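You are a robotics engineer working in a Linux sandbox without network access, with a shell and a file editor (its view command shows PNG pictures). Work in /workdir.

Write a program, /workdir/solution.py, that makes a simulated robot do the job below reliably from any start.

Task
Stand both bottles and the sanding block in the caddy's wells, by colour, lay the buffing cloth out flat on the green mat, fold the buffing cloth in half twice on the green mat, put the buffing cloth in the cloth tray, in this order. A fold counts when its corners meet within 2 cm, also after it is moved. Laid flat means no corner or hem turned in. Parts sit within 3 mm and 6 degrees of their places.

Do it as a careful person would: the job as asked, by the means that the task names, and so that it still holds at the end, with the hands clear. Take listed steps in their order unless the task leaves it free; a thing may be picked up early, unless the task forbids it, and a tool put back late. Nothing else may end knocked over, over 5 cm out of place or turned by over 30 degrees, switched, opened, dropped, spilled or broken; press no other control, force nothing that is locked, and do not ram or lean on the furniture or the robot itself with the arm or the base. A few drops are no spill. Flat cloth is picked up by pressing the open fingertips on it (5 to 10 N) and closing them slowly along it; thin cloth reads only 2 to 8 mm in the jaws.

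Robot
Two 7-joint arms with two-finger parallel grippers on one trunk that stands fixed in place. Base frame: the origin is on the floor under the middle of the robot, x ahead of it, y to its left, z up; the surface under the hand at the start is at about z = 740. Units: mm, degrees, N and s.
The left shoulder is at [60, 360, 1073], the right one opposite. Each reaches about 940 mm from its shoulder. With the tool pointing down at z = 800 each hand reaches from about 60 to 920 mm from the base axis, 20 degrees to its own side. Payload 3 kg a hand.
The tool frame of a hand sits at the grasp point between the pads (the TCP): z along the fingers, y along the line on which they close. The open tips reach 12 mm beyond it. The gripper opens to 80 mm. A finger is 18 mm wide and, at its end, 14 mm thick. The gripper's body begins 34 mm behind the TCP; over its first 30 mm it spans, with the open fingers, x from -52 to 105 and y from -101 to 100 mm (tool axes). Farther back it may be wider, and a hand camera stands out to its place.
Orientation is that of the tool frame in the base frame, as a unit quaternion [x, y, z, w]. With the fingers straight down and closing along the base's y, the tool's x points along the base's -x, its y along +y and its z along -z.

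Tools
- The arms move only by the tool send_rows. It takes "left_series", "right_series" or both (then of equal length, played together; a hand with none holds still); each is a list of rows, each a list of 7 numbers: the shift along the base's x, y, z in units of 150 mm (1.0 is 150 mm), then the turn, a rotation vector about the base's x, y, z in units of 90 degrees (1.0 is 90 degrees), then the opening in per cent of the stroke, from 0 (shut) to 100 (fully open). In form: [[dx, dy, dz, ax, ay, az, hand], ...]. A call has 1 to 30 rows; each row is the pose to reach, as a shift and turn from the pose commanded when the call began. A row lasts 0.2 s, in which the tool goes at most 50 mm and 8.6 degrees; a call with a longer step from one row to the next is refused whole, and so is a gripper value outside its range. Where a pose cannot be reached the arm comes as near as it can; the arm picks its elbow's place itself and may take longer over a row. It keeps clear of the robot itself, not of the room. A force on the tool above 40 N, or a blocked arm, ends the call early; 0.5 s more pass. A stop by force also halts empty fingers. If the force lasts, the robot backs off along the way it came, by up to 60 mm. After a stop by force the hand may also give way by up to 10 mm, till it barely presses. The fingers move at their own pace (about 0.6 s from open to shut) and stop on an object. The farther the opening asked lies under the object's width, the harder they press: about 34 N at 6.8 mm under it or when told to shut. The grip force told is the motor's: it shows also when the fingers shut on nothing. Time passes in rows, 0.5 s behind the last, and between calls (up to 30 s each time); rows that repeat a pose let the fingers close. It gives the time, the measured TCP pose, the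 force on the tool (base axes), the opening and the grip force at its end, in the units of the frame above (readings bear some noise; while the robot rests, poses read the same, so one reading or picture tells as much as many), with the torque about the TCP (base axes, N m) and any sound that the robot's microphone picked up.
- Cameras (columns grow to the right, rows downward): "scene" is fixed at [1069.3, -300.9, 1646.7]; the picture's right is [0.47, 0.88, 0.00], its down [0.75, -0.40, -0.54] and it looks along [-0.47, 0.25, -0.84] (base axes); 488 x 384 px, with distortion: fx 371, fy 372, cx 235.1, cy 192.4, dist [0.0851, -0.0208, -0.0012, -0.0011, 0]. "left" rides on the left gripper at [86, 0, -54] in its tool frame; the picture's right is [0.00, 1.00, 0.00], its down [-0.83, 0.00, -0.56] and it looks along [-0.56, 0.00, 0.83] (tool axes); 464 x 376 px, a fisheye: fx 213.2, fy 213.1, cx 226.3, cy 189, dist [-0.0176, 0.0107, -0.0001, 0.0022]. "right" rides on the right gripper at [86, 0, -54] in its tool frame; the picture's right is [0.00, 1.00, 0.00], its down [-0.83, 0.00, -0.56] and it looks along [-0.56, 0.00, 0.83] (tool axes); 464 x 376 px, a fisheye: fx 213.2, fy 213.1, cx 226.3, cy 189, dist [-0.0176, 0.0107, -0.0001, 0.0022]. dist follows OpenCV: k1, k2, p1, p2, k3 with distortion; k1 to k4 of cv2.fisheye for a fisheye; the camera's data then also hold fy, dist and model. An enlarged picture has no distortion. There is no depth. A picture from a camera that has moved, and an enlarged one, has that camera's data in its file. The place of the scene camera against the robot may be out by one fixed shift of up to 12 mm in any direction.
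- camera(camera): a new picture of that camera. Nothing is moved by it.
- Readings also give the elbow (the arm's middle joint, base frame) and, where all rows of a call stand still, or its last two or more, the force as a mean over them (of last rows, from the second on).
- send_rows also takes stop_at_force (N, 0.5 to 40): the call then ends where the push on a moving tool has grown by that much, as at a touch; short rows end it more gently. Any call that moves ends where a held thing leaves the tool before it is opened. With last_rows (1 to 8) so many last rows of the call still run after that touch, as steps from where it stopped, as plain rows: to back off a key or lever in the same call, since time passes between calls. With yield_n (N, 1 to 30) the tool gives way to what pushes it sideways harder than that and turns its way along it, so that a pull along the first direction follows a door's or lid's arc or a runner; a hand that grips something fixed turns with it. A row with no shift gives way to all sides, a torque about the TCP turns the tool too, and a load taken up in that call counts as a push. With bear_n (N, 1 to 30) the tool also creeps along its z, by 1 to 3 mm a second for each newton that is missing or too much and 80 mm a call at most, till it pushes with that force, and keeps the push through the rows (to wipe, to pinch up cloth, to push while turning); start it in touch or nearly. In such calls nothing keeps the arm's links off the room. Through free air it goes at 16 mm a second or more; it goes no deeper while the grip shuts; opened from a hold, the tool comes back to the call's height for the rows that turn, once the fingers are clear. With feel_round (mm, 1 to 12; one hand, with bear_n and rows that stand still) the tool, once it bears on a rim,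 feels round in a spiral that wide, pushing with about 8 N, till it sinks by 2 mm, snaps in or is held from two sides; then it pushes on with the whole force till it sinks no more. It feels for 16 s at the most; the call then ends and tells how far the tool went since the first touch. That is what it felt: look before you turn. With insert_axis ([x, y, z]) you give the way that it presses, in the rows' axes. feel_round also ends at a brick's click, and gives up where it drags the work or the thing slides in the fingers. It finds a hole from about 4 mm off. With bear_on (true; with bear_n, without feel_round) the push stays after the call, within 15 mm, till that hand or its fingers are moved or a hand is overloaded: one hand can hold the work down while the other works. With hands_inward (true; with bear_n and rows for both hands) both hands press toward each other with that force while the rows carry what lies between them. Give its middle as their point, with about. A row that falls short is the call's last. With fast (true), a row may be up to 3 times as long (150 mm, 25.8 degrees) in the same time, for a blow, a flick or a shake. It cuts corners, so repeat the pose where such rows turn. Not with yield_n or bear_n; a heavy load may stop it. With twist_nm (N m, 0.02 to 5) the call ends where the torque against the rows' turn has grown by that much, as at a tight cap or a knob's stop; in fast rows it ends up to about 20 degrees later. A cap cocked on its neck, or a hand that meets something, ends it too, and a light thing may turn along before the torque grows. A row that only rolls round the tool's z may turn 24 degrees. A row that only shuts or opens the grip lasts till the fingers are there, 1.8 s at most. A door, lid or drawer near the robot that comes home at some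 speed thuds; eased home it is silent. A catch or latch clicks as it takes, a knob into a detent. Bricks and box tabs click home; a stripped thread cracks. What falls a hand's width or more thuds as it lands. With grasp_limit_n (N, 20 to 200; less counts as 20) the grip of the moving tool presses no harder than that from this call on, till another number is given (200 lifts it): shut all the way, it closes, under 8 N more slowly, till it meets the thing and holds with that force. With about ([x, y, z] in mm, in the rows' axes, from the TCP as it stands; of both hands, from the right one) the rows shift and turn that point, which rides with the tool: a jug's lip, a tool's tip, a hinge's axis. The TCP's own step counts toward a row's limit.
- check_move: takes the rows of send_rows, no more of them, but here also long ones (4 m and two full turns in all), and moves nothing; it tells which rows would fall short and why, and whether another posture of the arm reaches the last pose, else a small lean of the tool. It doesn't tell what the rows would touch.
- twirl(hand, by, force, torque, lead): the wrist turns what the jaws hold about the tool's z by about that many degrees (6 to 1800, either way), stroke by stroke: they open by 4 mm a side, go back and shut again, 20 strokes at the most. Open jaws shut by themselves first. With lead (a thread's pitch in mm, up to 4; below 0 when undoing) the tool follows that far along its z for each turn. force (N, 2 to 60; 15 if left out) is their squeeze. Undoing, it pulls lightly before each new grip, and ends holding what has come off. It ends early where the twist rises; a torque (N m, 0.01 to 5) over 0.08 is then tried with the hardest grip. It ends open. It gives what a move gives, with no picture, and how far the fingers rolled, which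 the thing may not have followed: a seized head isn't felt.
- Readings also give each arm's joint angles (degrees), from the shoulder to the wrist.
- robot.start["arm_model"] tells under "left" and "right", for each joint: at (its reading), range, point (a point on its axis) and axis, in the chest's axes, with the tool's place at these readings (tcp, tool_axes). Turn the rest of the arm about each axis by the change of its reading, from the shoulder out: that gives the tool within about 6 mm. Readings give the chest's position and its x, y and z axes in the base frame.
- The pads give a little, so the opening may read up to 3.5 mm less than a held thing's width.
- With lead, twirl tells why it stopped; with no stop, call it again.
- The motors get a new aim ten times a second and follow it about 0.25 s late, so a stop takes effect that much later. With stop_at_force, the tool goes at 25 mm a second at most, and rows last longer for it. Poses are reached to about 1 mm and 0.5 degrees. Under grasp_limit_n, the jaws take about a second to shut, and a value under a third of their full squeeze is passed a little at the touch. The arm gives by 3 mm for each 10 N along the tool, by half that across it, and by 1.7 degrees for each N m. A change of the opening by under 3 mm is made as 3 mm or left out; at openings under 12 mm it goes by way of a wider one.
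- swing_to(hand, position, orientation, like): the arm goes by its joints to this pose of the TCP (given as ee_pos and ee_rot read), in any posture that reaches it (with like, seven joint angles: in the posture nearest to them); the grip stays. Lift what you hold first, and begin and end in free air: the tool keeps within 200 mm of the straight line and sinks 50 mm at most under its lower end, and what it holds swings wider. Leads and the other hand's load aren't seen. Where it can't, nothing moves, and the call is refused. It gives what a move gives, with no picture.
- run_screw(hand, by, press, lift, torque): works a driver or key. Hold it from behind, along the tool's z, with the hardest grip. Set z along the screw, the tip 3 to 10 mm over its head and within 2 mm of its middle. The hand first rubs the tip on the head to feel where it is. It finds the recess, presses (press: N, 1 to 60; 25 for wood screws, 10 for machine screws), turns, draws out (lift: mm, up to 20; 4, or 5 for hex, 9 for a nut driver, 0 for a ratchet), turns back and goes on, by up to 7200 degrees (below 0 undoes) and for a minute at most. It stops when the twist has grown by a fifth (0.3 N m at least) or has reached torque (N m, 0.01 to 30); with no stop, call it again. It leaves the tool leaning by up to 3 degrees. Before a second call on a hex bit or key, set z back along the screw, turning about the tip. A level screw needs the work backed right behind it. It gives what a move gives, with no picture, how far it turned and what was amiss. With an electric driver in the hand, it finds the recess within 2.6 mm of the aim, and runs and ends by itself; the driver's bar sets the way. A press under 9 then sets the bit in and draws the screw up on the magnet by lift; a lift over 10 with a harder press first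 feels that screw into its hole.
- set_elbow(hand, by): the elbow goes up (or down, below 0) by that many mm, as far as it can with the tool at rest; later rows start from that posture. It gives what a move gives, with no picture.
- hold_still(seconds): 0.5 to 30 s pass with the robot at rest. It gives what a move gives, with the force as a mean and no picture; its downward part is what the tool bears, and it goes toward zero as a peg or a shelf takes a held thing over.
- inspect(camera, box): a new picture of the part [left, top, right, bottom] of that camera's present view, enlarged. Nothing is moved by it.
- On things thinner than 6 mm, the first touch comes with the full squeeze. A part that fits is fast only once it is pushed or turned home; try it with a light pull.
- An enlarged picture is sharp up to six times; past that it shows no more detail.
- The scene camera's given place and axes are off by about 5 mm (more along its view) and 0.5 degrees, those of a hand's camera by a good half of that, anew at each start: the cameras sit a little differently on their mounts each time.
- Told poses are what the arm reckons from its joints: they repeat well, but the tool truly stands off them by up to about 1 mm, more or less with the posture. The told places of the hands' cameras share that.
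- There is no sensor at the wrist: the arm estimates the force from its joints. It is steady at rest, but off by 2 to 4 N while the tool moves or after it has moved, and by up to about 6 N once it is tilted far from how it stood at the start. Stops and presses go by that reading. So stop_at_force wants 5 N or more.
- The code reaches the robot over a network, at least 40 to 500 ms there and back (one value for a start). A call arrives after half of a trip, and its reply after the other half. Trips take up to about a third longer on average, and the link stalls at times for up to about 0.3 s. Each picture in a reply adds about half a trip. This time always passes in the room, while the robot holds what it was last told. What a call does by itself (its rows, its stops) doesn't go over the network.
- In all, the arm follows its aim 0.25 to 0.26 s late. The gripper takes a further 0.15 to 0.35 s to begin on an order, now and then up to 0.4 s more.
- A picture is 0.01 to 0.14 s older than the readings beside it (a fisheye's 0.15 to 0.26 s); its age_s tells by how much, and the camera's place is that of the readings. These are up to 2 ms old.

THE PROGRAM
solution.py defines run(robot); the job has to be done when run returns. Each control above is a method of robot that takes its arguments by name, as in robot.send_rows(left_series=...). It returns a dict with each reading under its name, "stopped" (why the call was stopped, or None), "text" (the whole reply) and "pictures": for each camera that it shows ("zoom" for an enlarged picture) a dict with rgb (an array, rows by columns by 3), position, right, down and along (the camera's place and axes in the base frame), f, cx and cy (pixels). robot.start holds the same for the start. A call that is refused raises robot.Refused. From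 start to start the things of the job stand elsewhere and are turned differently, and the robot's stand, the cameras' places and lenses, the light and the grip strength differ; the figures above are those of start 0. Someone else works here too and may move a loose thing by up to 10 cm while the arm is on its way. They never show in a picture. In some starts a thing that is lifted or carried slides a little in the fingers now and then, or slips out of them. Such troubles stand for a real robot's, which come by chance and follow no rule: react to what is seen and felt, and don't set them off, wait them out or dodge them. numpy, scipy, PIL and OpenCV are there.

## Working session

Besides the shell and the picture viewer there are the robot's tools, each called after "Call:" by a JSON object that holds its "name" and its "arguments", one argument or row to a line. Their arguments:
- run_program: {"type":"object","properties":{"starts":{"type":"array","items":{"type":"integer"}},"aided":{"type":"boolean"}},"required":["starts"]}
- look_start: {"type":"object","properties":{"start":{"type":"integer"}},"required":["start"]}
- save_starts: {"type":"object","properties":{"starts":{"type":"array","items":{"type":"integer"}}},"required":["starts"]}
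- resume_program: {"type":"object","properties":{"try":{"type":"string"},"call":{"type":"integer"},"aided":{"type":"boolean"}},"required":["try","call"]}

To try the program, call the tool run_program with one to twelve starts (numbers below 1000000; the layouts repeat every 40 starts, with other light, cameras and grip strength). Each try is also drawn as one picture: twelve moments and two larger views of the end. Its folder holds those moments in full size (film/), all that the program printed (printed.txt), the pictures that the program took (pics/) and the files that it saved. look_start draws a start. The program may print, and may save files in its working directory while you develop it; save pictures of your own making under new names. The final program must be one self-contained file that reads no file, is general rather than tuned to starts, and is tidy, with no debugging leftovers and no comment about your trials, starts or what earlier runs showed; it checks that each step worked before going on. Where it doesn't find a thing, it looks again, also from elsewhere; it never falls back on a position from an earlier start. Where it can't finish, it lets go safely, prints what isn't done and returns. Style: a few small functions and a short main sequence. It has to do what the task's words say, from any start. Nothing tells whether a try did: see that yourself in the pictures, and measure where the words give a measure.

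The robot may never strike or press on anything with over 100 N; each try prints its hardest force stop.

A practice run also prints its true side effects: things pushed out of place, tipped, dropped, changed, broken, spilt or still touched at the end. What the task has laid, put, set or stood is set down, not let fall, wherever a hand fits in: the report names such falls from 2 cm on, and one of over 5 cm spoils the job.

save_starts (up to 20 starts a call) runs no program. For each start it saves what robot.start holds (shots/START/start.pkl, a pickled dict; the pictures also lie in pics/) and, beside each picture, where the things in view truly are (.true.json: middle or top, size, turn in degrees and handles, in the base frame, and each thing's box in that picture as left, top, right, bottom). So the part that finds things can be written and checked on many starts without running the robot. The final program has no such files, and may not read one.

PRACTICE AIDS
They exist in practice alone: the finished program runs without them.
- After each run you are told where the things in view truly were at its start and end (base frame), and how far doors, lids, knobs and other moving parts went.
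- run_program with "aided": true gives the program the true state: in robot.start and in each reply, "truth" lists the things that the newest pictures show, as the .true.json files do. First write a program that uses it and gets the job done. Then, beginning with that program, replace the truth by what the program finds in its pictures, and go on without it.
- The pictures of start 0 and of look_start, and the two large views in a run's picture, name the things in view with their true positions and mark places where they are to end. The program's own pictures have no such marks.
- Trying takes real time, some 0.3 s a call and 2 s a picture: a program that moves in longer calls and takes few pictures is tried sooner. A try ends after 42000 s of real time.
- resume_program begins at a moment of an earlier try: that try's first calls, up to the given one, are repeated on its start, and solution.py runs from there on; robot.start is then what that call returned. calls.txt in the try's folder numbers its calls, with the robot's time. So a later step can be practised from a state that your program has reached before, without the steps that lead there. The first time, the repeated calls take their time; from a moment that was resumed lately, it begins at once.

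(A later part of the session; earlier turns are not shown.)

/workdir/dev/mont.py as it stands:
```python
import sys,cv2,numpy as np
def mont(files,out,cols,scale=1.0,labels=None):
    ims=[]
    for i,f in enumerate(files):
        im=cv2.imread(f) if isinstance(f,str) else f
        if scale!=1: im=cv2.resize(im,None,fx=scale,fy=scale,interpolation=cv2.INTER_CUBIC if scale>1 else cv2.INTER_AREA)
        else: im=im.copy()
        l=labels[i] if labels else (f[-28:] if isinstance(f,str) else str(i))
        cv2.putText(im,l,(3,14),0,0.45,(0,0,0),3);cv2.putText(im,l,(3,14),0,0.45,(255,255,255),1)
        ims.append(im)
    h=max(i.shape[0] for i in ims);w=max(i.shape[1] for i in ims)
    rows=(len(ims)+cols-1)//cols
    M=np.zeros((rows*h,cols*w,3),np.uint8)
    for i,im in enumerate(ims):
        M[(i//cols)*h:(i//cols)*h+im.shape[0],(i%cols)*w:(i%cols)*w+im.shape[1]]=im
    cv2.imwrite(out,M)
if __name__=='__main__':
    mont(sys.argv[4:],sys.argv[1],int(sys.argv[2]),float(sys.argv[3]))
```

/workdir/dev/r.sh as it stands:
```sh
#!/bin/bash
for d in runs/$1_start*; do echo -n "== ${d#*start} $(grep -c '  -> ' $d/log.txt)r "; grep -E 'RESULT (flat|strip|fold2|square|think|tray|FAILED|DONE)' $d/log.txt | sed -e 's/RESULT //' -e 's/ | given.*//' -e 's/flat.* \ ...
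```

```bash
cd /workdir; cat src/b_see.py src/c1_partsee.py
```

```text
# ---------------------------------------------------------------- cameras

def project(cam, points):
    d = np.atleast_2d(np.asarray(points, float)) - cam['position']
    x, y, z = d @ cam['right'], d @ cam['down'], d @ cam['along']
    k = cam.get('dist')
    if k is not None and cam.get('model') == 'fisheye':
        r = np.hypot(x, y) + 1e-9
        t = np.arctan2(r, z)
        scale = t * np.polyval([k[3], k[2], k[1], k[0], 1], t * t) / r
        a, b = x * scale, y * scale
    else:
        a, b = x / np.maximum(z, 1), y / np.maximum(z, 1)
        if k is not None:
            r2 = np.minimum(a * a + b * b, 2.0)
            scale = np.polyval([k[4], k[1], k[0], 1], r2)
            a, b = (a * scale + 2 * k[2] * a * b + k[3] * (r2 + 2 * a * a),
                    b * scale + k[2] * (r2 + 2 * b * b) + 2 * k[3] * a * b)
    return np.stack([cam['f'] * a + cam['cx'], cam.get('fy', cam['f']) * b + cam['cy']], 1)


def turned(cam, turn, position):
    return dict(cam, position=position, **{a: turn.apply(np.array(cam[a])) for a in ('right', 'down', 'along')})


def remounted(cam, mount):
    """A hand's camera shifted (mm) and turned (degrees) in the tool's axes."""
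    shift, turn = cam['tool'].apply(np.reshape(mount, (2, 3)))
    return turned(cam, Rot.from_rotvec(turn, degrees=True), cam['position'] + shift)


def picture(rig, hand, points=None):
    """A picture of a hand's camera; with points, an enlarged one of the part that holds them."""
    if points is None:
        cam = rig.robot.camera(camera=hand)['pictures'][hand]
    else:
        start = rig.robot.start
        whole = turned(start['pictures'][hand], rig.rot(hand) * Rot.from_quat(start[hand + '_ee_rot']).inv(),
                       rig.pos(hand) + rig.rot(hand).apply(LENS))
        size, uv = np.array(whole['rgb'].shape[1::-1]), project(whole, points)
        low, high = np.clip(uv.min(0), 0, size - 24), np.clip(uv.max(0) + 1, 24, size)
        box = [int(v) for v in (*low, *np.maximum(high, low + 24))]
        cam = rig.robot.inspect(camera=hand, box=box)['pictures']['zoom']
    return remounted(dict(cam, tool=rig.rot(hand)), rig.mount[hand])


def view_pose(target, distance, yaw, lean=(0, 0), slant=18):
    """A pose from which the hand's camera sees the target at this slant against the fingers."""
    q = pose((0, 0), 0, yaw, lean)
    sight = np.array([-np.sin(np.radians(slant)), 0, np.cos(np.radians(slant))])
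    q[:3] = np.asarray(target) - tool_rot(q).apply(LENS + distance * sight)
    return q


def hsv(rgb):
    """Hue in degrees, saturation and value from 0 to 1."""
    return cv2.split(cv2.cvtColor(rgb.astype(np.float32) / 255, cv2.COLOR_RGB2HSV))


class Plan:
    """A picture laid onto a level plane: a square map round a point."""

    def __init__(self, cam, centre, half, z, grain=1.0):
        self.cam, self.grain, self.origin = cam, grain, np.asarray(centre[:2], float) - half
        steps = np.arange(0, 2 * half, grain)
        self.x, self.y = np.meshgrid(self.origin[0] + steps, self.origin[1] + steps)
        self.points = np.stack([self.x.ravel(), self.y.ravel(), np.full(self.x.size, z)], 1)
        uv = project(cam, self.points).astype(np.float32).reshape(*self.x.shape, 2)
        height, width = cam['rgb'].shape[:2]
        self.seen = (uv[..., 0] >= 0) & (uv[..., 0] <= width - 1) & (uv[..., 1] >= 0) & (uv[..., 1] <= height - 1)
        self.rgb = cv2.remap(cam['rgb'], uv, None, cv2.INTER_LINEAR)

    def place(self, pixels):
        return self.origin + np.asarray(pixels, float).reshape(-1, 2) * self.grain

    def sample(self, image, xy):
        return ndimage.map_coordinates(image, ((np.atleast_2d(xy) - self.origin) / self.grain).T[::-1],
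                                       order=1, mode='nearest')


# ---------------------------------------------------------------- finding rigid things

def box_body(length, width, low, high):
    return np.array([[a * length / 2, b * width / 2, z] for a in (-1, 1) for b in (-1, 1) for z in (low, high)])


def round_body(diameter, low, high):
    return np.array([[*way(a) * diameter / 2, z] for a in range(0, 360, 10) for z in (low, high)])


def put(body, place):
    """A body's points at a place: x, y, z and the turn about the vertical."""
    c, s = way(place[3])
    return body @ np.array([[c, s, 0], [-s, c, 0], [0, 0, 1]]) + place[:3]


def colour_mask(rgb, colour):
    hue, sat, val = hsv(cv2.GaussianBlur(rgb, (0, 0), 0.6))
    if colour == 'dark':
        return (val < 0.16) | ((val < 0.68) & (sat < np.maximum(0.2, 0.75 - 1.2 * val)))
    if colour == 'yellow':      # pale in the light, a deep brown in the shade
        return (hue > np.minimum(16 + 28 * val, 33)) & (hue < 70) & (sat > np.clip(1.5 - hue / 50, 0.35, 0.72)) & (val > 0.1)
    middle, spread, least = {'green': (135, 45, 0.25), 'blue': (215, 25, 0.3), 'red': (354, 17, 0.45)}[colour]
    return (np.abs(wrap(hue - middle)) < spread) & (sat > least) & (val > 0.08)


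def find_edges(cam, mask, body, place, reach, count=64):
    """Follows a convex body's silhouette and finds the border of its colour within reach (mm) of it.
    Returns the body's points, and for each the line in the picture that it should fall on, scaled to mm."""
    uv = project(cam, put(body, place))
    hull = cv2.convexHull(uv.astype(np.float32), returnPoints=False)[:, 0]
    hull = np.r_[hull, hull[0]]
    sides = np.diff(uv[hull], axis=0)
    run = np.r_[0, np.cumsum(np.linalg.norm(sides, axis=1))]
    marks = (np.arange(count) + 0.5) * run[-1] / count
    own = np.stack([np.interp(marks, run, c) for c in body[hull].T], 1)
    normal = sides[np.searchsorted(run, marks) - 1][:, ::-1] * [1, -1]
    normal /= np.linalg.norm(normal, axis=1, keepdims=True)
    scale = norm(put(body, place).mean(0) - cam['position']) / cam['f']
    steps = np.arange(-reach / scale - 2, reach / scale + 2, 0.5)
    between = steps[:-1] + 0.25
    start = project(cam, put(own, place))
    lines = (start[:, None] + steps[:, None] * normal[:, None]).astype(np.float32)
    inside = cv2.remap(mask.astype(np.float32), lines, None, cv2.INTER_LINEAR, borderMode=cv2.BORDER_REPLICATE) > 0.5
    border = inside[:, :-1] & ~inside[:, 1:] & (np.abs(between) <= reach / scale)
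    nearest = between[np.where(border, np.abs(between), np.inf).argmin(1)]
    shades = cv2.remap(cam['rgb'].astype(np.float32), lines, None, cv2.INTER_LINEAR)
    weight = ((np.diff(shades, axis=1) ** 2).sum(2) + 1e-6) * (np.abs(between - nearest[:, None]) <= 1.5)
    offset = (normal * start).sum(1) + weight @ between / weight.sum(1)
    found = border.any(1)
    return own[found], scale * normal[found], scale * offset[found]


def fit(views, place, reaches=(12, 6, 3), with_mount=False):
    """Fits bodies that share one place to pictures, if asked together with the camera's mount.
    views: (camera, mask, body). Returns the place, the share of the silhouettes found there, and the mount."""
    views = [(cam, ndimage.binary_fill_holes(mask), body) for cam, mask, body in views]
    trust = np.array([1e-3, 1e-3, 1e-2, 0.5, 0.5, 0.5, 5, 5, 5])[:9 if with_mount else 3]

    def unpack(x):
        cams = [remounted(cam, x[3:]) if with_mount else cam for cam, _, _ in views]
        return np.asarray(place, float) + [x[0], x[1], 0, x[2]], cams

    def misfit(x):
        at, cams = unpack(x)
        return np.concatenate([(project(cam, put(own, at)) * normal).sum(1) - offset
                               for cam, (own, normal, offset) in zip(cams, edges)])

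    x = np.zeros(len(trust))
    for reach in reaches:
        at, cams = unpack(x)
        edges = [find_edges(cam, mask, body, at, reach) for cam, (_, mask, body) in zip(cams, views)]
        x = optimize.least_squares(lambda x: np.r_[trust * x, np.arctan(misfit(x) * 2 / reach) * reach / 2],
                                   x, max_nfev=20).x
    at, cams = unpack(x)
    tolerance = max(1.5, 1.3 * norm(at[:3] - cams[0]['position']) / cams[0]['f'])
    return at, (np.abs(misfit(x)) < tolerance).sum() / (64 * len(views)), x[3:]


def find_sheet(cams, colour, size, z):
    """A rectangular patch of one colour and about this size, from the camera that is nearest to it."""
    found = []
    for cam in cams:
        plan = Plan(cam, (680, 0), 800, z, 2.5)
        mask = ndimage.binary_opening(colour_mask(plan.rgb, colour), iterations=3)
        for contour in cv2.findContours(mask.astype(np.uint8), cv2.RETR_EXTERNAL, cv2.CHAIN_APPROX_SIMPLE)[0]:
            points = plan.place(contour).astype(np.float32)
            centre, sides, angle = cv2.minAreaRect(points)
            if max(abs(s / size - 1) for s in sides) < 0.14 and cv2.contourArea(points) > 0.6 * size ** 2:
                found.append((norm(centre - cam['position'][:2]), Rect(centre, angle, sides)))
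    return min(found, key=lambda f: f[0])[1] if found else None


def survey(rig, last_tray=None):
    """Finds the mat and the tray from high above. A tray that the cloth hides is taken to stand where it was last seen."""
    mat = tray = None
    for x, y in ((520, 330), (610, 240), (450, 390)):
        rig.move({h: [changed(rig.aim[h], z=CLEAR), pose((x, SIDE[h] * y), CLEAR)] for h in HANDS}, hold=1)
        cams = [picture(rig, h) for h in HANDS]
        mat = mat or find_sheet(cams, 'green', 380, MAT)
        tray = tray or find_sheet(cams, 'blue', TRAY_SIZE, TRAY_RIM - 6)
        if last_tray or (mat and tray):
            return mat, tray or last_tray
    raise Failed('the tray was not found' if mat else 'the mat was not found')


# ---------------------------------------------------------------- seeing the caddy and its parts

WELL_FLOOR, WELL_RIM = BENCH + 8, BENCH + 28
PLATE = box_body(190, 72, 0, 8)
ELBOW_IN = 40           # the elbow is swung toward the mat, away from what stands beyond the caddy


class Shape:
    """One way in which a part can rest: its coloured body, and its convex pieces with 1 for the coloured ones.
    A fallen part has its top toward its own x."""

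    def __init__(self, body, pieces=None, fallen=False):
        self.body, self.pieces, self.fallen = body, pieces or [(body, 1)], fallen
        self.size, self.top = np.ptp(body, axis=0), max(p[:, 2].max() for p, _ in self.pieces)
        self.round = len(body) > 8 and not fallen
        if len(body) > 8:
            self.skin = np.vstack([p[1::4] for p, _ in self.pieces] + [body[::6]])
        else:
            self.skin = np.array([(2 * a + b) / 3 for a in body[1::2] for b in body[1::2]])


class Part:
    """A thing for the caddy, with its well's place along the caddy and that well's sleeve."""

    def __init__(self, name, colour, shapes, well, sleeve):
        self.name, self.colour, self.shapes, self.well = name, colour, shapes, well
        self.sleeve = sleeve + [well, 0, 0]
        self.shape, self.place, self.dropped = shapes[0], None, False

    def seat(self, caddy):
        return np.array([*(caddy[:2] + self.well * way(caddy[3])), WELL_FLOOR, caddy[3]])


def bottle(name, colour, width, label, shoulder, well):
    def lying(points):
        return points[:, ::-1] + [-shoulder / 2, 0, width / 2]

    body = round_body(width, 1, shoulder)
    pieces = [(round_body(width, 0, 31), 1), (round_body(width, 31, label), 0),
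              (round_body(width, label, shoulder), 1), (round_body(22, shoulder + 8, shoulder + 24), 0)]
    shapes = [Shape(body, pieces), Shape(lying(body), [(lying(p), c) for p, c in pieces], True)]
    return Part(name, colour, shapes, well, round_body(width + 9.8, 8, 28))


def make_parts():
    block = [Shape(box_body(49.5, 29.5, 0, 46)), Shape(box_body(46, 49.5, 0, 30), fallen=True)]
    return [Part('sanding block', 'yellow', block, -58, box_body(59, 39, 8, 28)),
            bottle('sealant bottle', 'red', 34, 59, 68, 4), bottle('polish bottle', 'green', 44, 64, 76, 62)]


def likeness(cam, mask, pieces):
    """How well a colour's mask agrees with pieces that are put in their places, from 0 to 1."""
    drawn, near = np.zeros((2, *mask.shape), np.uint8)
    for distance, points, shade in sorted(((norm(p.mean(0) - cam['position']), p, c) for p, c in pieces),
                                          key=lambda e: -e[0]):
        hull = cv2.convexHull(np.clip(project(cam, points), -999, 999).round().astype(np.int32))
        cv2.fillConvexPoly(drawn, hull, shade)
        cv2.polylines(cv2.fillConvexPoly(near, hull, 1), [hull], True, 1, int(12 * cam['f'] / distance) + 1)
    seen = mask & near
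    cross = cv2.getStructuringElement(cv2.MORPH_CROSS, (3, 3))
    return float(np.prod([(a & cv2.dilate(b, cross)).sum() / max(a.sum(), 1) for a, b in ((seen, drawn), (drawn, seen))]))


def peaks(image, apart, least):
    """The cells of an image's local maxima, the highest first."""
    cells = zip(*np.nonzero((image == ndimage.maximum_filter(image, apart)) & (image > least)))
    return sorted(cells, key=lambda cell: -image[cell])


def fit_part(cam, mask, shape, guess):
    """The likeness and the place of a part's shape, fitted from a guess."""
    place = fit([(cam, mask, shape.body)], guess, (16, 10, 6, 3))[0]
    return likeness(cam, mask, [(put(p, place), c) for p, c in shape.pieces]), place


def spot_part(cam, part, caddy):
    """Notes where and how a part rests on the bench. Tells whether it was found."""
    mask = colour_mask(cam['rgb'], part.colour)
    plan = Plan(cam, caddy, 450, BENCH + 0.6 * part.shapes[0].size[2], 2.0)
    patches = ndimage.binary_fill_holes(colour_mask(plan.rgb, part.colour) & plan.seen).astype(np.uint8)
    patches &= 1 - cv2.dilate(cv2.erode(patches, np.ones((35, 35))), np.ones((55, 55)))
    patches = ndimage.binary_opening(patches).astype(np.float32)
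    blobs = cv2.GaussianBlur(patches, (0, 0), 9) - cv2.GaussianBlur(patches, (0, 0), 20)
    spots = plan.place([cell[::-1] for cell in peaks(blobs, 15, 0.05)])
    best = 0.5
    for shape in part.shapes:
        if best > 0.6 and not part.dropped:
            break
        turns = (0,) if shape.round else range(0, 360 if len(shape.pieces) > 1 else 180, 45)
        foot = shape.pieces[0][0][:, 0].mean()
        for xy, turn in itertools.product(sorted(spots, key=lambda s: norm(s - caddy[:2]))[:6], turns):
            score, place = fit_part(cam, mask, shape, [*(xy - foot * way(turn)), BENCH, turn])
            score -= max(0, norm(place[:2] - caddy[:2]) - 280) / 700
            if score > best and norm(place[:2] - part.seat(caddy)[:2]) > 35:
                best, part.shape, part.place = score, shape, place
    log('  ', part.name, part.place is not None and part.place.round(1), round(best, 2), part.shape.fallen)
    return best > 0.5


def spot_clutter(cam, caddy, mat):
    """Points over the large dark things beyond the caddy, and a fence before the rest of the bench."""
    plan = Plan(cam, caddy, 480, BENCH, 4.0)
    dark = ndimage.binary_closing(colour_mask(plan.rgb, 'dark') & plan.seen, iterations=2)
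    dark = ndimage.binary_dilation(ndimage.binary_opening(dark, iterations=5), iterations=12, mask=dark)
    dark = ndimage.binary_dilation(dark, iterations=2)
    border = plan.points[(dark & ~ndimage.binary_erosion(dark)).ravel()][::3]
    beyond = mat.axes[1] * np.sign(mat.local(caddy[:2])[1])
    border = border[(border[:, :2] - caddy[:2]) @ beyond > 150]
    fence = [[*(caddy[:2] + u * mat.axes[0] + 305 * beyond), z] for u in range(-480, 481, 40) for z in (900, 1000, 1100)]
    return np.vstack([border + [0, 0, z] for z in (40, 85, 130)] + [fence])


def caddy_views(cams, parts):
    bodies = [('dark', PLATE)] + [(p.colour, p.sleeve) for p in parts]
    return [(cam, colour_mask(cam['rgb'], colour), body) for cam in cams for colour, body in bodies]


def spot_caddy(cam, parts, around):
    """The place of the dark plate that bears the coloured wells, or None."""
    plan = Plan(cam, around, 280, WELL_FLOOR, 3.0)
    cover = plan.seen * np.maximum(colour_mask(plan.rgb, 'dark'),
                                   0.6 * np.max([colour_mask(plan.rgb, p.colour) for p in parts], 0))
    cells = np.stack(np.mgrid[-40:41, -40:41][::-1], -1) * plan.grain
    scores = []
    for turn in range(0, 180, 6):
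        inset = Rect((0, 0), turn, np.ptp(PLATE, axis=0)[:2]).inset(cells)
        plate, margin = inset > 0, (inset < -4) & (inset > -20)
        scores.append(cv2.filter2D(cover, -1, plate / plate.sum() - margin / margin.sum()))
    guesses = [[*plan.place(cell[::-1])[0], BENCH, 6 * np.argmax([s[cell] for s in scores]) + flip]
               for cell in peaks(np.max(scores, 0), 41, 0)[:4] for flip in (0, 180)]
    views = caddy_views([cam], parts)
    place, share, _ = max((fit(views, guess) for guess in guesses), key=lambda f: f[1], default=(None, 0, None))
    log('caddy', place.round(1), round(share, 2), np.max(scores).round(2))
    return place if share > 0.25 else None


def look_over_parts(rig, hand, centre, attempt):
    """A wide picture of the bench round a point; each attempt takes it from another place."""
    out = outward(hand, centre)
    target = centre + (20, 90, -70)[attempt % 3] * out + (0, 60, -60)[attempt % 3] * left_of(out)
    rig.move({hand: [changed(rig.aim[hand], z=max(rig.aim[hand][2], 1050)),
                     view_pose([*target, BENCH], 530, heading(out))]}, hold=1)
    rig.settle(hand, ELBOW_IN)
    return picture(rig, hand, put(box_body(620, 520, 0, 0), [*centre, BENCH, heading(out)]) if attempt < 3 else None)


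def look_closely(rig, hand, place, body, turn=0, lean=0, distance=280):
    out = outward(hand, place)
    q = view_pose([*place[:2], WELL_RIM], distance, heading(out) - SIDE[hand] * turn, lean * out)
    rig.move({hand: [q]}, hold=2)
    return picture(rig, hand, put(body, place))


def calibrate(rig, hand, parts, caddy):
    """Views the empty caddy from three sides, which tells how the camera sits on the hand."""
    cams = [look_closely(rig, hand, caddy, box_body(220, 100, 0, 30), *view)
            for view in ((150, 28, 260), (80, 10, 220), (0, 0, 280))]
    place, share, mount = fit(caddy_views(cams, parts), caddy, (12, 6, 3, 2), with_mount=True)
    log('calibrated', place.round(1), round(share, 2), mount.round(2))
    if share > 0.6:
        rig.mount[hand] += mount
    return share > 0.6


def check_caddy(rig, hand, parts, caddy):
    """A close look at the caddy. Returns its exact place and the parts that are not in their wells."""
    def seated(part):
        mask, sleeve = colour_mask(cam['rgb'], part.colour), [(put(part.sleeve, caddy), 1)]
        home, perched = (likeness(cam, mask, sleeve + [(put(p + [0, 0, z], part.seat(caddy)), c)
                                                       for p, c in part.shapes[0].pieces]) for z in (0, 20))
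        log('   seated?', part.name, round(home, 2), round(perched, 2), round(likeness(cam, mask, sleeve), 2))
        return home > max(0.5, perched - 0.05, likeness(cam, mask, sleeve))

    cam = look_closely(rig, hand, caddy, box_body(220, 100, 0, 100), 70, 10)
    dbg_pic(rig, 'close')
    caddy = fit(caddy_views([cam], parts), caddy)[0]
    loose = [p for p in parts if not seated(p)]
    caddy = fit(caddy_views([cam], loose), caddy, (4, 2))[0]
    log('close', caddy.round(1), rig.robot.T.get('polishing caddy', {}).get('centre'))
    for part in set(parts) - set(loose):
        part.shape, part.place = part.shapes[0], part.seat(caddy)
    return caddy, loose


def find_block_top(rig, hand, part):
    """Looks round a block that has fallen for the face with the lettering, which is its top."""
    out = heading(outward(hand, part.place))
    first = wrap(SIDE[hand] * (out - part.place[3]) + 45 + 45, 90) - 45
    cams = [look_closely(rig, hand, part.place, box_body(80, 80, 0, 50), turn, 0, 190) for turn in (first, first + 180)]
    dbg_pic(rig, 'blocktop')
    views = [(cam, colour_mask(cam['rgb'], part.colour)) for cam in cams]
    on_end = Shape(box_body(46, 29.5, 0, 49.5), fallen=True)
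    (place, _, _), shape = max(((fit([(*v, s.body) for v in views], part.place + [0, 0, 0, turn]), s)
                                for s in part.shapes + [on_end] for turn in (0, 90)), key=lambda f: f[0][1])
    grid = np.stack(np.mgrid[-0.35:0.35:30j, -0.35:0.35:30j], -1).reshape(-1, 2)
    ink = {}
    for axis, sign, turn in ((2, 1, None), (0, 1, 0), (1, 1, 90), (0, -1, 180), (1, -1, 270)):
        face = put((np.insert(grid, axis, sign / 2, 1) + [0, 0, 0.5]) * shape.size, place)
        normal = face.mean(0) - put(shape.body, place).mean(0)
        cam = max(cams, key=lambda c: unit(c['position'] - face.mean(0)) @ normal)
        shade = ndimage.map_coordinates(cam['rgb'][..., 0].astype(float), project(cam, face).T[::-1], order=1)
        ink[turn] = np.mean(shade < 0.62 * np.median(shade))
    turn = max(ink, key=ink.get)
    log('ink', {k: round(float(v), 3) for k, v in ink.items()}, shape.size, place.round())
    if ink[turn] < 0.02:
        part.shape, part.place = Shape(shape.body, fallen=True), place
    elif turn is None:
        part.shape, part.place = part.shapes[0], place
    else:
        part.shape, part.place = on_end if shape.top > 40 else shape, place + [0, 0, 0, turn]
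```

```bash
cd /workdir; cat src/c2_parts.py; cat dev/dbg.py; wc -l src/*.py
```

```text
# ---------------------------------------------------------------- filling the caddy

PLAY = 22.0             # by which the open fingers are wider than a part
SLIDE = 21.0            # room under a carried part, which may slide in the fingers


def holding(hand, shape, place, yaw, tilt, depth):
    """The pose that holds a part at a place; the fingers tilt about the line on which they close."""
    width = shape.size[1 if shape.round or abs(wrap(yaw - place[3], 180)) < 45 else 0]
    return pose(place, place[2] + shape.top - depth, yaw_for(hand, place, yaw), tilt * way(yaw), width + PLAY)


def easiest(hand, poses, obstacles):
    return min(((awkwardness(hand, q, obstacles), q) for q in poses), key=lambda e: e[0])


def best_grasp(hand, part, seat, obstacles):
    """The cost and the two poses of the best way to take a part and to seat it."""
    shape, options = part.shape, []
    grips = [(range(0, 360, 15), d) for d in (28, 21)] if shape.round else [((0, 180), 9), ((90, 270), 9)]
    for tilt in (0, -12, 12, -24, 24, -36, 36, -45, -54):
        if options and min(o[0] for o in options) < abs(tilt) / 3:
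            break
        for rank, (turns, depth) in enumerate(grips):
            (to_take, take), (to_give, give) = (
                easiest(hand, [holding(hand, shape, p, p[3] + turn, tilt, depth) for turn in turns], obstacles)
                for p in (part.place, seat))
            options.append((to_take + to_give + abs(tilt) / 3 + 8 * rank, take, give))
    return min(options, key=lambda o: o[0])


def surroundings(part, parts, caddy, clutter, seated=()):
    """Points over all that stands round a part, with some of the others thought of as seated."""
    others = [p for p in parts if p is not part]
    return np.vstack([clutter] + [put(p.sleeve[1::2], caddy) for p in others]
                     + [put(p.shape.skin, p.seat(caddy) if p in seated else p.place) for p in others])


def next_part(hand, parts, loose, caddy, clutter):
    """Picks the order that leaves the hand most room. Returns its first part with its cost and poses."""
    orders = [[(p, frozenset(order[:i])) for i, p in enumerate(order)] for order in itertools.permutations(loose)]
    plans = {(p, done): best_grasp(hand, p, p.seat(caddy), surroundings(p, parts, caddy, clutter, done))
             for p, done in set(itertools.chain(*orders))}
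    order = min(orders, key=lambda steps: sum(plans[s][0] for s in steps))
    log('order', [(s[0].name, round(plans[s][0])) for s in order])
    return (order[0][0], *plans[order[0]])


def grips(rig, hand, q):
    """Whether the fingers press on a thing as wide as the one that a pose was made for."""
    return abs(rig.opening(hand) + 1 - (q[6] - PLAY)) < 5 and rig.read[hand + '_gripper_force'] > 8


def take_part(rig, hand, part, q):
    """Hovers over a part, makes sure that it is still there, and grips it."""
    rig.move({hand: [changed(q, z=BENCH + 290), changed(q, z=BENCH + 180)]})
    if not rig.move({hand: [changed(q, z=BENCH + part.shape.top + 28)]}, hold=2, exact=True, stop_at_force=12):
        cam = picture(rig, hand)
        score, place = fit_part(cam, colour_mask(cam['rgb'], part.colour), part.shape, part.place)
        turn = 0 if part.shape.round else place[3] - part.place[3]
        log('hover', part.name, (place - part.place).round(1), round(score, 2), q.round())
        dbg_pic(rig, 'hover')
        q = changed(q, xy=put(q[:3] - part.place[:3], [*place[:3], turn])[:2], yaw=q[3] + turn,
                    lean=q[4:6] @ way(q[3]) * way(q[3] + turn))
        if (score > 0.5 and norm(place[:2] - part.place[:2]) < 14
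                and not rig.move({hand: [q]}, step=20, exact=True, stop_at_force=10)):
            rig.grip([hand], [q[6] - PLAY + 4, 0, 0])
            log('grip', rig.opening(hand), rig.read[hand + '_gripper_force'], rig.pos(hand))
            if grips(rig, hand, q):
                return True
            rig.grip([hand], [q[6]])
    rig.rise(hand, BENCH + 180)
    return False


def carry_way(shape, start, goal, vias, obstacles):
    """Poses that carry an upright part by way of some points, no higher than what is in the way calls for."""
    corners = np.array([start[:2], *vias, goal[:2]])
    run = np.r_[0, np.cumsum(np.linalg.norm(np.diff(corners, axis=0), axis=1))]
    tilt, foot = goal[4:6] @ way(goal[3]), min(start[2], goal[2])
    path, lifts, berth = [], [], np.linalg.norm(shape.body[:, :2], axis=1).max() + 12
    for t in np.linspace(0, 1, 3 + int(max(abs(goal[3] - start[3]) / 7, run[-1] / 22))):
        yaw = start[3] + t * (goal[3] - start[3])
        q = pose([np.interp(t * run[-1], run, c) for c in corners.T], foot, yaw, tilt * way(yaw), 0)
        lift = max([BENCH, *obstacles[np.linalg.norm(obstacles[:, :2] - q[:2], axis=1) < berth, 2]]) - BENCH + SLIDE
        while lift < 130 and clearance(changed(q, z=foot + lift, gap=goal[6] - PLAY), obstacles) < 9:
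            lift += 12
        path.append(q)
        lifts.append(min(lift, 150))
    lifts[0], lifts[-1] = max(lifts[0], start[2] - foot), max(lifts[-1], WELL_RIM - BENCH + SLIDE)
    return [changed(q, z=foot + lift) for q, lift in zip(path, ndimage.maximum_filter1d(lifts, 3))]


def lower_part(rig, hand, goal):
    """Lowers the held part till it stands, feeling for the hole if it meets a rim. Tells whether it went down."""
    def height():
        return rig.pos(hand)[2] - goal[2]

    if rig.move({hand: [changed(goal, z=goal[2] + 20 + SLIDE, gap=0)]}, step=20, exact=True) or not grips(rig, hand, goal):
        return False
    rig.move({hand: [changed(goal, z=goal[2] - 2, gap=0)]}, step=5, exact=True, stop_at_force=8)
    log('seat', (rig.pos(hand) - goal[:3]).round(1), rig.read[hand + '_ft_force'])
    for _ in range(2):
        if 3 < height() < 19 and grips(rig, hand, goal):
            rig.move({hand: [changed(rig.measured(hand, 0), z=goal[2] - 1)]}, step=3, exact=True, stop_at_force=10)
            log('pushed', (rig.pos(hand) - goal[:3]).round(1))
    if 13 < height() < 26 and grips(rig, hand, goal):
        rig.grip([hand], [0] * 3, bear_n=10, feel_round=6, insert_axis=[0, 0, -1])
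        log('felt', (rig.pos(hand) - goal[:3]).round(1))
    return height() <= 13


def release_part(rig, hand, q):
    rig.grip([hand], [min(max(rig.opening(hand), q[6] - PLAY - 3) + 16, 80)])
    rig.rise(hand, max(rig.pos(hand)[2], BENCH + 170))


def seat_part(rig, hand, part, take, give, beside, obstacles):
    """Takes a part into its well from the side. One that has slid in the fingers or will not go in is stood back on the bench."""
    if not take_part(rig, hand, part, take):
        return
    start, gate = rig.aim[hand], give[:2] + 75 * beside
    detour = 90 * left_of(unit(gate - start[:2]))
    path = min((carry_way(part.shape, start, give, vias, obstacles) for vias in
                ([], [gate], *([(start[:2] + gate) / 2 + k * detour, gate] for k in (-1, 1)))),
               key=lambda poses: sum(q[2] - start[2] + 10 for q in poses))
    stopped = rig.move({hand: path}, step=28, exact=True)
    log('carried', [int(q[2] - start[2]) for q in path], rig.opening(hand))
    if (stopped or not grips(rig, hand, give) or not lower_part(rig, hand, give)) and rig.opening(hand) > 15:
        reached = np.argmin([norm(q[:2] - rig.pos(hand)[:2]) for q in path])
        rig.move({hand: [changed(q, z=q[2] + SLIDE) for q in path[reached::-1]]}, step=28, exact=True)
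        rig.move({hand: [start]}, step=5, exact=True, stop_at_force=8)
    part.dropped |= not grips(rig, hand, give)
    release_part(rig, hand, give)


def stand_up(rig, hand, part, obstacles):
    """Takes a fallen part near its top, turns it upright and sets it down."""
    shape, place = part.shape, part.place
    reach = shape.size[0] / 2 - 9
    xy, low, high = place[:2] + reach * way(place[3]), max(shape.top / 2, shape.top - 9 - 20 * (len(shape.pieces) > 1)), shape.size[0] - 9
    spots = [xy] + [xy + 60 * way(a) for a in range(0, 360, 60)]
    options = []
    for flip, tilt in itertools.product((1, -1), (10, 20, 28, 36, 45)):
        yaw, gap = place[3] + 90 - 90 * flip, shape.size[1] + PLAY
        after = flip * min(90 - tilt, 62 if high < 50 else 80)
        take = pose(xy, BENCH + low, yaw_for(hand, xy, yaw), -flip * tilt * way(yaw), gap)
        cost, give = easiest(hand, [pose(s, BENCH + high + 1, yaw_for(hand, s, a), after * way(a), gap)
                                    for s in spots if np.linalg.norm(obstacles[:, :2] - s, axis=1).min() > 55 or s is xy
                                    for a in heading(flip * outward(hand, s)) + np.arange(-60, 61, 20)], obstacles)
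        options.append((cost + awkwardness(hand, take, obstacles) + 0.3 * abs(after) + 90 - tilt - abs(after), take, give))
    cost, take, give = min(options, key=lambda o: o[0])
    log('stand up', round(cost), take.round(), give.round())
    if cost < 300 and take_part(rig, hand, part, take):
        take = rig.aim[hand]
        tilts = np.linspace(take[4:6] @ way(take[3]), give[4:6] @ way(give[3]), 20)
        path = [changed(q, z=BENCH + 210, lean=t * way(q[3]), gap=0) for q, t in zip(np.linspace(take, give, 20), tilts)]
        if not rig.move({hand: path + [changed(give, z=give[2] + 70, gap=0)]}, exact=True):
            rig.move({hand: [changed(give, z=give[2] - 3, gap=0)]}, step=5, exact=True, stop_at_force=6)
        log('stood', rig.pos(hand) - give[:3])
        release_part(rig, hand, give)


def fill_caddy(rig, mat, tray):
    """Stands the three parts in their wells. Returns points all over the filled caddy."""
    side = -np.sign(mat.local(tray.centre)[1])
    hand, around = 'left' if side > 0 else 'right', mat.at(0, side * 310)
    parts = make_parts()
    loose, misses, calibrated = parts, 0, False
    for attempt in range(16):
        cam = look_over_parts(rig, hand, around, misses)
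        dbg_pic(rig, 'wide')
        caddy = spot_caddy(cam, parts, around)
        misses += 1
        if misses > 7:
            break
        if caddy is None:
            continue
        around = (mat.at(0, side * 330) + caddy[:2]) / 2
        if not calibrated:
            calibrated = calibrate(rig, hand, parts, caddy)
            cam = remounted(cam, rig.mount[hand])
        caddy, loose = check_caddy(rig, hand, parts, caddy)
        sleeves = np.vstack([put(p.sleeve[1::2], caddy) for p in parts])
        if not loose:
            return np.vstack([put(p.shape.skin, p.place) for p in parts] + [sleeves])
        if not all(spot_part(cam, p, caddy) for p in loose):
            continue
        misses, clutter = 0, spot_clutter(cam, caddy, mat)
        if parts[0] in loose and parts[0].dropped:
            find_block_top(rig, hand, parts[0])
        rig.settle(hand, ELBOW_IN)
        fallen, upright = ([p for p in loose if p.shape.fallen == state] for state in (True, False))
        part, cost, take, give = next_part(hand, parts, upright, caddy, clutter) if upright else [np.inf] * 4
        if fallen and cost > 100:
            part = fallen[attempt % len(fallen)]
        obstacles = np.vstack([surroundings(part, parts, caddy, clutter), sleeves])
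        if part.shape.fallen:
            stand_up(rig, hand, part, obstacles)
        else:
            seat_part(rig, hand, part, take, give, side * mat.axes[1], obstacles)
    raise Failed('not in the caddy: ' + ', '.join(p.name for p in loose))


import pickle, time
_n = [0]
_T0 = time.time()
def log(*a):
    with open('log.txt', 'a') as f: print(*a, file=f)
def truth(r, name, key=None):
    for t in r.get('truth', []):
        if t['name'] == name and (key is None or key in t): return t
def dbg(rig, name, view=None):
    _n[0] += 1; n = f'd{_n[0]:02d}_{name}'
    if view is None:
        c = np.mean([rig.pos(h) for h in HANDS if rig.aim[h][6] < 1] or [np.array([650, 0, 800])], 0)
        r = rig.robot.inspect(camera='scene', box=_box(rig, put(box_body(340, 340, 742, c[2] + 30), [c[0], c[1], 0, 0])))
        cv2.imwrite(n + '.png', r['pictures']['zoom']['rgb'][:, :, ::-1]); t = truth(r, 'buffing cloth')
    else:
        t = rig.__dict__.get('truth_cloth')
        pickle.dump((view.plan.cam, t, view.plan.origin + view.plan.x.shape[0] * view.plan.grain / 2, rig.__dict__.get('mat_dbg')), open(n + '.pkl', 'wb'))
    log(n, 't', rig.read['t'], 'call', rig.robot.calls, [rig.opening(h) for h in HANDS], t and np.array(t['own_corners']).astype(int).tolist(), t and t['lies_open'])
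def _box(rig, pts):
    uv = project(rig.robot.start['pictures']['scene'], pts)
    return [int(v) for v in (*np.clip(uv.min(0), 0, [450, 350]), *np.clip(uv.max(0), 30, [488, 384]))]
class Spy:
    """counts calls, logs stops, keeps the truth"""
    def __init__(s, robot):
        s._r = robot; s.start = robot.start; s.Refused = robot.Refused; s.calls = 0; s.rig = None; s.T = {}; s.keep(robot.start)
        if 'scene' not in s.start.get('pictures', {}) or 'left' not in s.start['pictures'] or 'right' not in s.start['pictures']:
            s.start = dict(s.start); s.start['pictures'] = {}
            for c in ('scene', 'left', 'right'):
                r = robot.camera(camera=c); s.start['pictures'][c] = r['pictures'][c]; s.calls += 1
                s.start['truth'] = s.start.get('truth', []) + r.get('truth', [])
            if 'left_ee_pos' not in s.start:
                r = robot.hold_still(seconds=0.5); s.calls += 1
                s.start.update({k: v for k, v in r.items() if k not in ('pictures', 'truth')})
    def keep(s, r):
        for t in r.get('truth', []): s.T[t['name'] + ('_top' if 'top' in t else '')] = t
    def __getattr__(s, name):
        f = getattr(s._r, name)
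        def g(**kw):
            r = f(**kw); s.calls += 1
            if r.get('stopped'): log('  STOP call', s.calls, r["stopped"][:230])
            if name == 'send_rows':
                extra = [l for l in r['text'].split('\n') if not l.startswith(('t:', 'left_', 'right_', 'chest', 'left joints', 'right joints', 'stop'))]
                if extra: log('  call', s.calls, ' | '.join(extra)[:260])
            if s.rig is not None and truth(r, 'buffing cloth'): s.rig.truth_cloth = truth(r, 'buffing cloth')
            s.last = r; s.keep(r)
            return r
        return g
def dbg_pic(rig, name):
    _n[0] += 1; n = f'p{_n[0]:02d}_{name}'
    (k, cam), = rig.robot.last['pictures'].items()
    pickle.dump((cam, dict(rig.robot.T), {k: v for k, v in rig.read.items() if k not in ('pictures', 'truth')}, dict(rig.mount)), open(n + '.pkl', 'wb'))
    log(n, 't', rig.read['t'], 'call', rig.robot.calls, [rig.read[h + '_joint angles'] for h in HANDS if rig.pos(h)[2] < 1100])
def snap(rig, hand, name, half=60):
    _n[0] += 1; n = f'd{_n[0]:02d}_{name}'
    cam = picture(rig, hand, put(box_body(2*half, 2*half, -half, half/2), [*rig.pos(hand), rig.aim[hand][3]]) if half else None)
    cv2.imwrite(n + '.png', cam['rgb'][::-1, ::-1, ::-1]); t = truth(rig.robot.last, 'buffing cloth')
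    log(n, 'call', rig.robot.calls, [rig.opening(h) for h in HANDS], [rig.pos(h).round().tolist() for h in HANDS], t and np.array(t['own_corners']).astype(int).tolist())
def corners(rig):
    return np.array(rig.robot.T['buffing cloth']['own_corners'])
def dbg_near(rig, plan, mask):
    _n[0] += 1; n = f'd{_n[0]:02d}_near'; im = plan.rgb[:, :, ::-1].copy()
    im[mask & ~ndimage.binary_erosion(mask)] = 255
    t = truth(rig.robot.last, 'buffing cloth')
    for k in (t['own_corners'] if t else []): cv2.circle(im, tuple(((np.array(k[:2]) - plan.origin) / plan.grain).astype(int).tolist()), 2, (255, 0, 255), 1)
    cv2.circle(im, (100, 100), 17, (255, 255, 0), 1)
    cv2.imwrite(n + '.png', im); log(n, 'call', rig.robot.calls, [rig.opening(h) for h in HANDS], t and np.array(t['own_corners']).astype(int).tolist())
def spread_of(rig):
    if 'buffing cloth' not in rig.robot.T: return None
    C = corners(rig); D = C[:, None] - C; return round(float(np.linalg.norm(D[..., :2], axis=2).max())), round(float(np.linalg.norm(D, axis=2).max()))
  293 src/a_core.py
  186 src/b_see.py
  212 src/c1_partsee.py
  204 src/c2_parts.py
  165 src/d1_clothsee.py
   80 src/d2_stack.py
  212 src/e_hold.py
  225 src/f_spread.py
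  265 src/g_fold.py
   51 src/h_main.py
 1893 total
```

```bash
cd /workdir; dev/r.sh 170; cat dev/ed.py; cat dev/s3.sh dev/vs.py; ls runs/170_start10 | head -80 | tr '\n' ' '
```

```text
== 10 6r F0.95;A 5,-12,9;A 11,2,8;B -12,-14,3;B -1,-2,9;B -4,3,9;f 2.7 3.8 30;SQ -5,-0,10 -5,-5,9 -18,-17,31 =25/40~18/27 et8 es6;SQ -1,3,7 -2,-1,7 0,-1,21 =4/21~16/17 et9 eb8;SQ -0,4,5 8,-3,6 12,-4,20 =14/23~5/16 et9 eh9 eb8;T -3,-2,8 10,-12,7 -10,-15,22 =20/28~34/34 et9 es21 eh8 eb22;T 2,-3,9 29,-20,1 18,-23,18 =36/36~36/36 es19 eb45;DONE (36, 36);
== 11 5r F0.96;A 2,-3,6;A 8,1,8;B -6,-7,4;f 2.6 2.9 30;SQ -5,-7,3 9,-18,10 -6,-21,20 =22/30~26/29 et10 eh11;SQ -5,-7,3 12,-19,9 -3,-22,15 =22/27~24/27 et8 eh10;T -2,-15,4 11,-32,11 -7,-32,17 =33/37~36/36 et12;T -2,-13,4 11,-29,10 -8,-18,17 =31/33~35/35 et9;DONE (31, 33);
== 13 6r FAILED time;
== 18 3r F1.0;A 6,-12,5;A 14,1,5;B -5,-7,0;B 0,-1,2;f 2.5 2.7 30;SQ -0,-4,2 -11,6,2 -13,2,7 =14/15~12/14;SQ 1,-5,1 -2,3,2 -3,-1,8 =8/9~5/11;T 3,-3,1 -0,2,2 -9,1,9 =13/15~15/16;T 3,-4,1 3,1,4 -2,-2,9 =5/9~7/9;DONE (5, 9);
== 19 6r F0.98;A 5,-8,0;A 11,-1,5;B -18,-19,-3;B -17,-3,4;B 0,-13,0;f 2.4 11.3 30;SQ -2,-12,0 2,-9,17 -7,-15,20 =17/26~20/26 es9 eh11;SQ 0,-9,1 11,-2,11 7,4,16 =14/21~11/18 eh11;T -4,-12,1 4,-10,15 -11,-4,13 =17/19~13/19 eh13;T -6,-11,1 4,-10,13 -8,-4,13 =14/17~12/17 eh13;DONE (14, 17);
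== 3 4r F0.95;A 3,-6,6;A 9,-0,7;B -8,-5,-1;B -2,-0,2;f 2.7 3.0 30;SQ -3,-4,2 -0,2,0 -10,4,7 =11/13~10/12 es6;T -1,-4,2 1,-7,3 -9,-8,8 =12/15~15/15;T 4,-3,0 4,-5,2 1,-4,6 =6/7~6/9;DONE (6, 7);
== 40 5r F0.97;A -2,-18,-2;A 13,-4,2;B -3,-12,-1;B -1,-4,2;f 2.6 3.8 30;SQ -1,-7,0 5,-9,6 -7,-6,6 =12/12~8/13 es9;T -1,-8,0 -1,-10,5 -23,-2,3 =23/23~22/23 es18;T 3,-8,0 9,-11,5 -6,-5,7 =16/16~12/22 et13 es8;DONE (16, 16);
== 41 3r F0.97;A 0,-13,-2;A 14,-1,1;B -2,-13,6;B 1,-2,3;f 2.9 2.5 30;SQ 1,-3,2 -6,-13,7 -17,-18,8 =25/26~24/26;SQ 1,-2,1 1,-6,4 -7,2,5 =11/11~10/11;T 1,-2,1 -0,-6,4 -17,4,4 =20/20~24/24 es7 eh6;T 3,-2,1 17,-13,0 3,-2,4 =21/21~20/20 eh7;DONE (21, 21);
== 44 7r F0.98;A -4,-14,12;A -18,13,6;B -21,20,2;B -0,6,0;f 2.0 2.6 30;SQ -10,22,0 -9,-2,7 -59,-29,6 =70/70~52/53 et31 es16 eb11;SQ -6,29,-2 -0,11,1 -51,-6,7 =57/58~37/38 et27 es21 eb12;SQ -6,30,-2 2,14,0 -50,8,8 =52/53~25/26 et26 es20 eb14;SQ -6,30,-2 4,14,0 -50,10,7 =53/54~25/26 et27 es21 eb12;SQ -6,30,-2 5,14,0 -49,8,8 =54/55~27/27 et25 es23 eb14;T -3,28,0 -1,9,5 -65,3,5 =68/68~39/40 et29 es25 eb7;T -2,29,0 3,11,0 -47,11,6 =50/51~35/35 et22 es23 eh9 eb9;T -2,28,0 6,9,0 -40,4,5 =46/47~33/33 et22 es22 eh9 eb9;DONE (46, 47);
== 6 13r FAILED time;
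== 7 4r F0.98;A 4,0,2;A 7,1,1;B 2,-8,4;B 2,1,5;f 2.8 3.1 30;SQ 0,-4,5 5,-5,5 -3,-7,9 =8/12~10/10 es6 eh6;T 1,-1,5 -6,-3,6 -16,-4,9 =17/18~16/17;T 1,-1,4 -3,1,5 -8,2,8 =9/11~8/10 eb6;DONE (9, 11);
== 9 7r F0.98;A 13,7,-2;A 16,5,-1;B 2,-8,1;B -1,0,1;f 2.5 2.9 30;SQ -2,-3,2 5,-11,8 -10,-22,21 =24/32~22/24;SQ -2,-2,2 7,-9,2 -7,-12,18 =14/23~22/22 eh9 eb7;SQ -2,-2,2 5,-4,2 -17,1,17 =22/27~18/29 et16 eb13;SQ -3,-3,2 -1,-7,2 -21,-2,17 =22/27~18/19 eb8;SQ -3,-3,2 7,-6,2 -14,-1,15 =22/26~21/22 es8 eh11 eb8;T -1,-2,2 7,-14,4 -20,-12,17 =27/30~24/30 et17 eh6 eb15;T -1,-2,2 4,-11,3 -29,-6,16 =33/35~39/40 et6 es12 eh16 eb6;T 16,-9,0 27,-21,0 5,-18,15 =34/34~35/35 et9;T 10,-2,0 16,-7,0 -9,-4,16 =25/30~27/27 es9 eb6;T 10,-2,0 16,-3,1 -12,2,15 =28/31~27/30 es9;DONE (28, 31);
import re
def sub(f,a,b,n=1):
    f='src/'+f+'.py' if '/' not in f else f
    s=open(f).read(); assert a in s,(f,a); open(f,'w').write(s.replace(a,b,n))
def fn(f,name,new):
    """replace a top-level def/class by new text"""
    f='src/'+f+'.py' if '/' not in f else f
    s=open(f).read(); m=re.search(rf'^(def|class) {name}\b.*?(?=^\S(?<![\)\]])|\Z)',s[:],re.S|re.M)
    a=m.start(); m2=re.search(r'^\S',s[s.index('\n',a):],re.M); b=s.index('\n',a)+m2.start() if m2 else len(s)
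    new=new.strip('\n'); open(f,'w').write(s[:a]+(new+('\n\n\n' if m2 else '\n') if new else '')+s[b:])
#!/bin/bash
d=$(ls -d runs/*/ | sort | tail -1); grep -E "${1:-RESULT}" $d/log.txt | grep -v 'changed by as much' | sed -e 's/RESULT //' | cut -c1-150
python3 dev/vs.py $(ls $d/d*.png $d/c*.pkl 2>/dev/null | sed 's#//#/#' | awk -F/ '{n=substr($3,2)+0; print n, $0}' | sort -n | cut -d' ' -f2 | tail -${LAST:-12})
import sys,pickle,glob,os;sys.path.insert(0,'dev')
from mont import mont
for _f in 'a_core b_see'.split(): exec(open(f'src/{_f}.py').read())
ims=[];L=[];N=int(os.environ.get('N',300));K=int(os.environ.get('CAM',1))
for f in sys.argv[1:]:
    if f.endswith('png'):
        im=cv2.imread(f); ims.append(cv2.resize(im,None,fx=N/im.shape[1],fy=N/im.shape[1])); L.append(f[14:-4]); continue
    d=pickle.load(open(f,'rb')); cam=d['cams'][K]; im=cam['rgb'][:,:,::-1]; s=N/im.shape[1]
    im=cv2.resize(im,None,fx=s,fy=s,interpolation=cv2.INTER_AREA); g=im[:,:,1].astype(float); m=(im[:,:,2]>1.25*g)
    if m.sum()>100: im[m]=np.clip((g/np.median(g[m])-1)*220+160,0,255)[m][:,None]
    for i,c in zip(d['ids'],((0,0,255),(0,255,255),(255,128,0),(255,0,255))): cv2.circle(im,tuple((project(cam,d['C'][i])[0]*s).astype(int).tolist()),3,c,1)
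    ims.append(np.ascontiguousarray(im[::-1,::-1])); L.append(f[14:-4])
mont(ims,'dev/m1.png',int(os.environ.get('COLS',5)),1,L)
c022_strip.pkl c023_strip.pkl c024_strip.pkl c025_strip.pkl c026_strip.pkl c031_square.pkl c033_square.pkl c035_square.pkl c041_tray.pkl c043_tray.pkl calls.txt d12_top.pkl d13_top.pkl d14_top.pkl d15_top.pkl d16_top.pkl d17_top.pkl d18_top.pkl d19_topc.pkl d20_topc.pkl d21_s.pkl d27_s.pkl d28_shut.png d29_up.png d30_s.pkl d32_tips.png d34_tips.png d36_tips.png d37_s.pkl d38_spine.png d39_laid.png d40_s.pkl d42_tips.png d44_tips.png film film.png log.txt p01_wide.pkl p02_close.pkl p03_hover.pkl p04_wide.pkl p05_close.pkl p06_hover.pkl p07_wide.pkl p08_close.pkl p09_hover.pkl p10_wide.pkl p11_close.pkl pics printed.txt solution.py 
```

```bash
cd /workdir; for s in 10 11 18 19 3 40 41 7 9; do echo "== $s"; grep -E 'RESULT (shut|up|spine|laid)' runs/170_start$s/log.txt | sed 's/RESULT //' | tr '\n' ';'; echo; done; python3 dev/vs.py $(for s in 10 11 9 18 41; do ls runs/170_start$s/*_shut.png; done) $(for s in 10 11 9 18 41; do ls runs/170_start$s/c*_square.pkl | head -1; done) $(for s in 10 11 9 18 41; do ls runs/170_start$s/c*_tray.pkl | head -1; done)
```

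```text
== 10
shut -5,-1,9 -266,-3,13 -281,-16,6;up -5,-1,9 -141,-5,98 -155,-24,80;spine -1,4,5 8,-3,6 9,-6,19 w10.0;laid -3,-2,8 7,-14,7 -13,-13,22 w10.0;
== 11
shut -6,-7,4 -273,-10,19 -284,-11,11;up -6,-7,4 -143,-11,105 -152,-9,99;spine -4,-7,3 13,-18,7 -3,-22,17 w3.5;laid -4,-15,4 8,-34,11 -12,-32,18 w3.5;
== 18
shut -1,-4,1 -276,-3,17 -280,-9,17;up -1,-4,1 -142,-2,106 -149,-9,107;spine 2,-5,1 -2,3,2 -5,-1,7 w10.9;laid 2,-5,1 -1,2,2 -10,1,9 w5.2;
== 19
shut -2,-12,-1 -284,-3,10 -288,-21,1;up -2,-12,-1 -151,2,97 -170,-33,79;spine -0,-9,1 12,0,11 2,4,13 w3.5;laid -5,-11,1 3,-11,15 -12,-4,13 w3.5;
== 3
shut -3,-4,1 -269,-2,18 -288,5,6;up -3,-4,1 -131,-8,105 -147,5,94;spine -2,-3,2 -1,2,0 -9,5,7 w10.6;laid -2,-4,2 0,-8,2 -11,-8,8 w4.0;
== 40
shut -2,-9,0 -275,-7,12 -278,-14,-5;up -3,-9,0 -146,-8,99 -147,-12,90;spine 0,-8,1 4,-11,6 -8,-7,7 w8.0;laid -1,-8,0 -1,-10,7 -23,-6,4 w3.8;
== 41
shut 2,-3,3 -270,-6,15 -277,-4,13;up 2,-3,3 -134,-6,104 -136,-3,101;spine 1,-2,1 0,-6,4 -9,0,7 w10.9;laid 0,-2,1 -1,-7,5 -18,5,6 w10.5;
== 7
shut 0,-3,5 -280,-1,16 -284,-3,13;up 0,-3,5 -138,-2,107 -146,-2,102;spine 0,-3,6 3,-4,6 -6,-6,10 w3.4;laid -0,-1,5 -7,-2,7 -17,-5,10 w3.4;
== 9
shut -3,-2,2 -275,-8,16 -275,-23,1;up -3,-2,2 -139,-8,103 -141,-23,88;spine -3,-1,2 7,-6,2 -18,-4,16 w10.3;laid -1,-2,2 6,-14,4 -20,-11,17 w3.9;
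```

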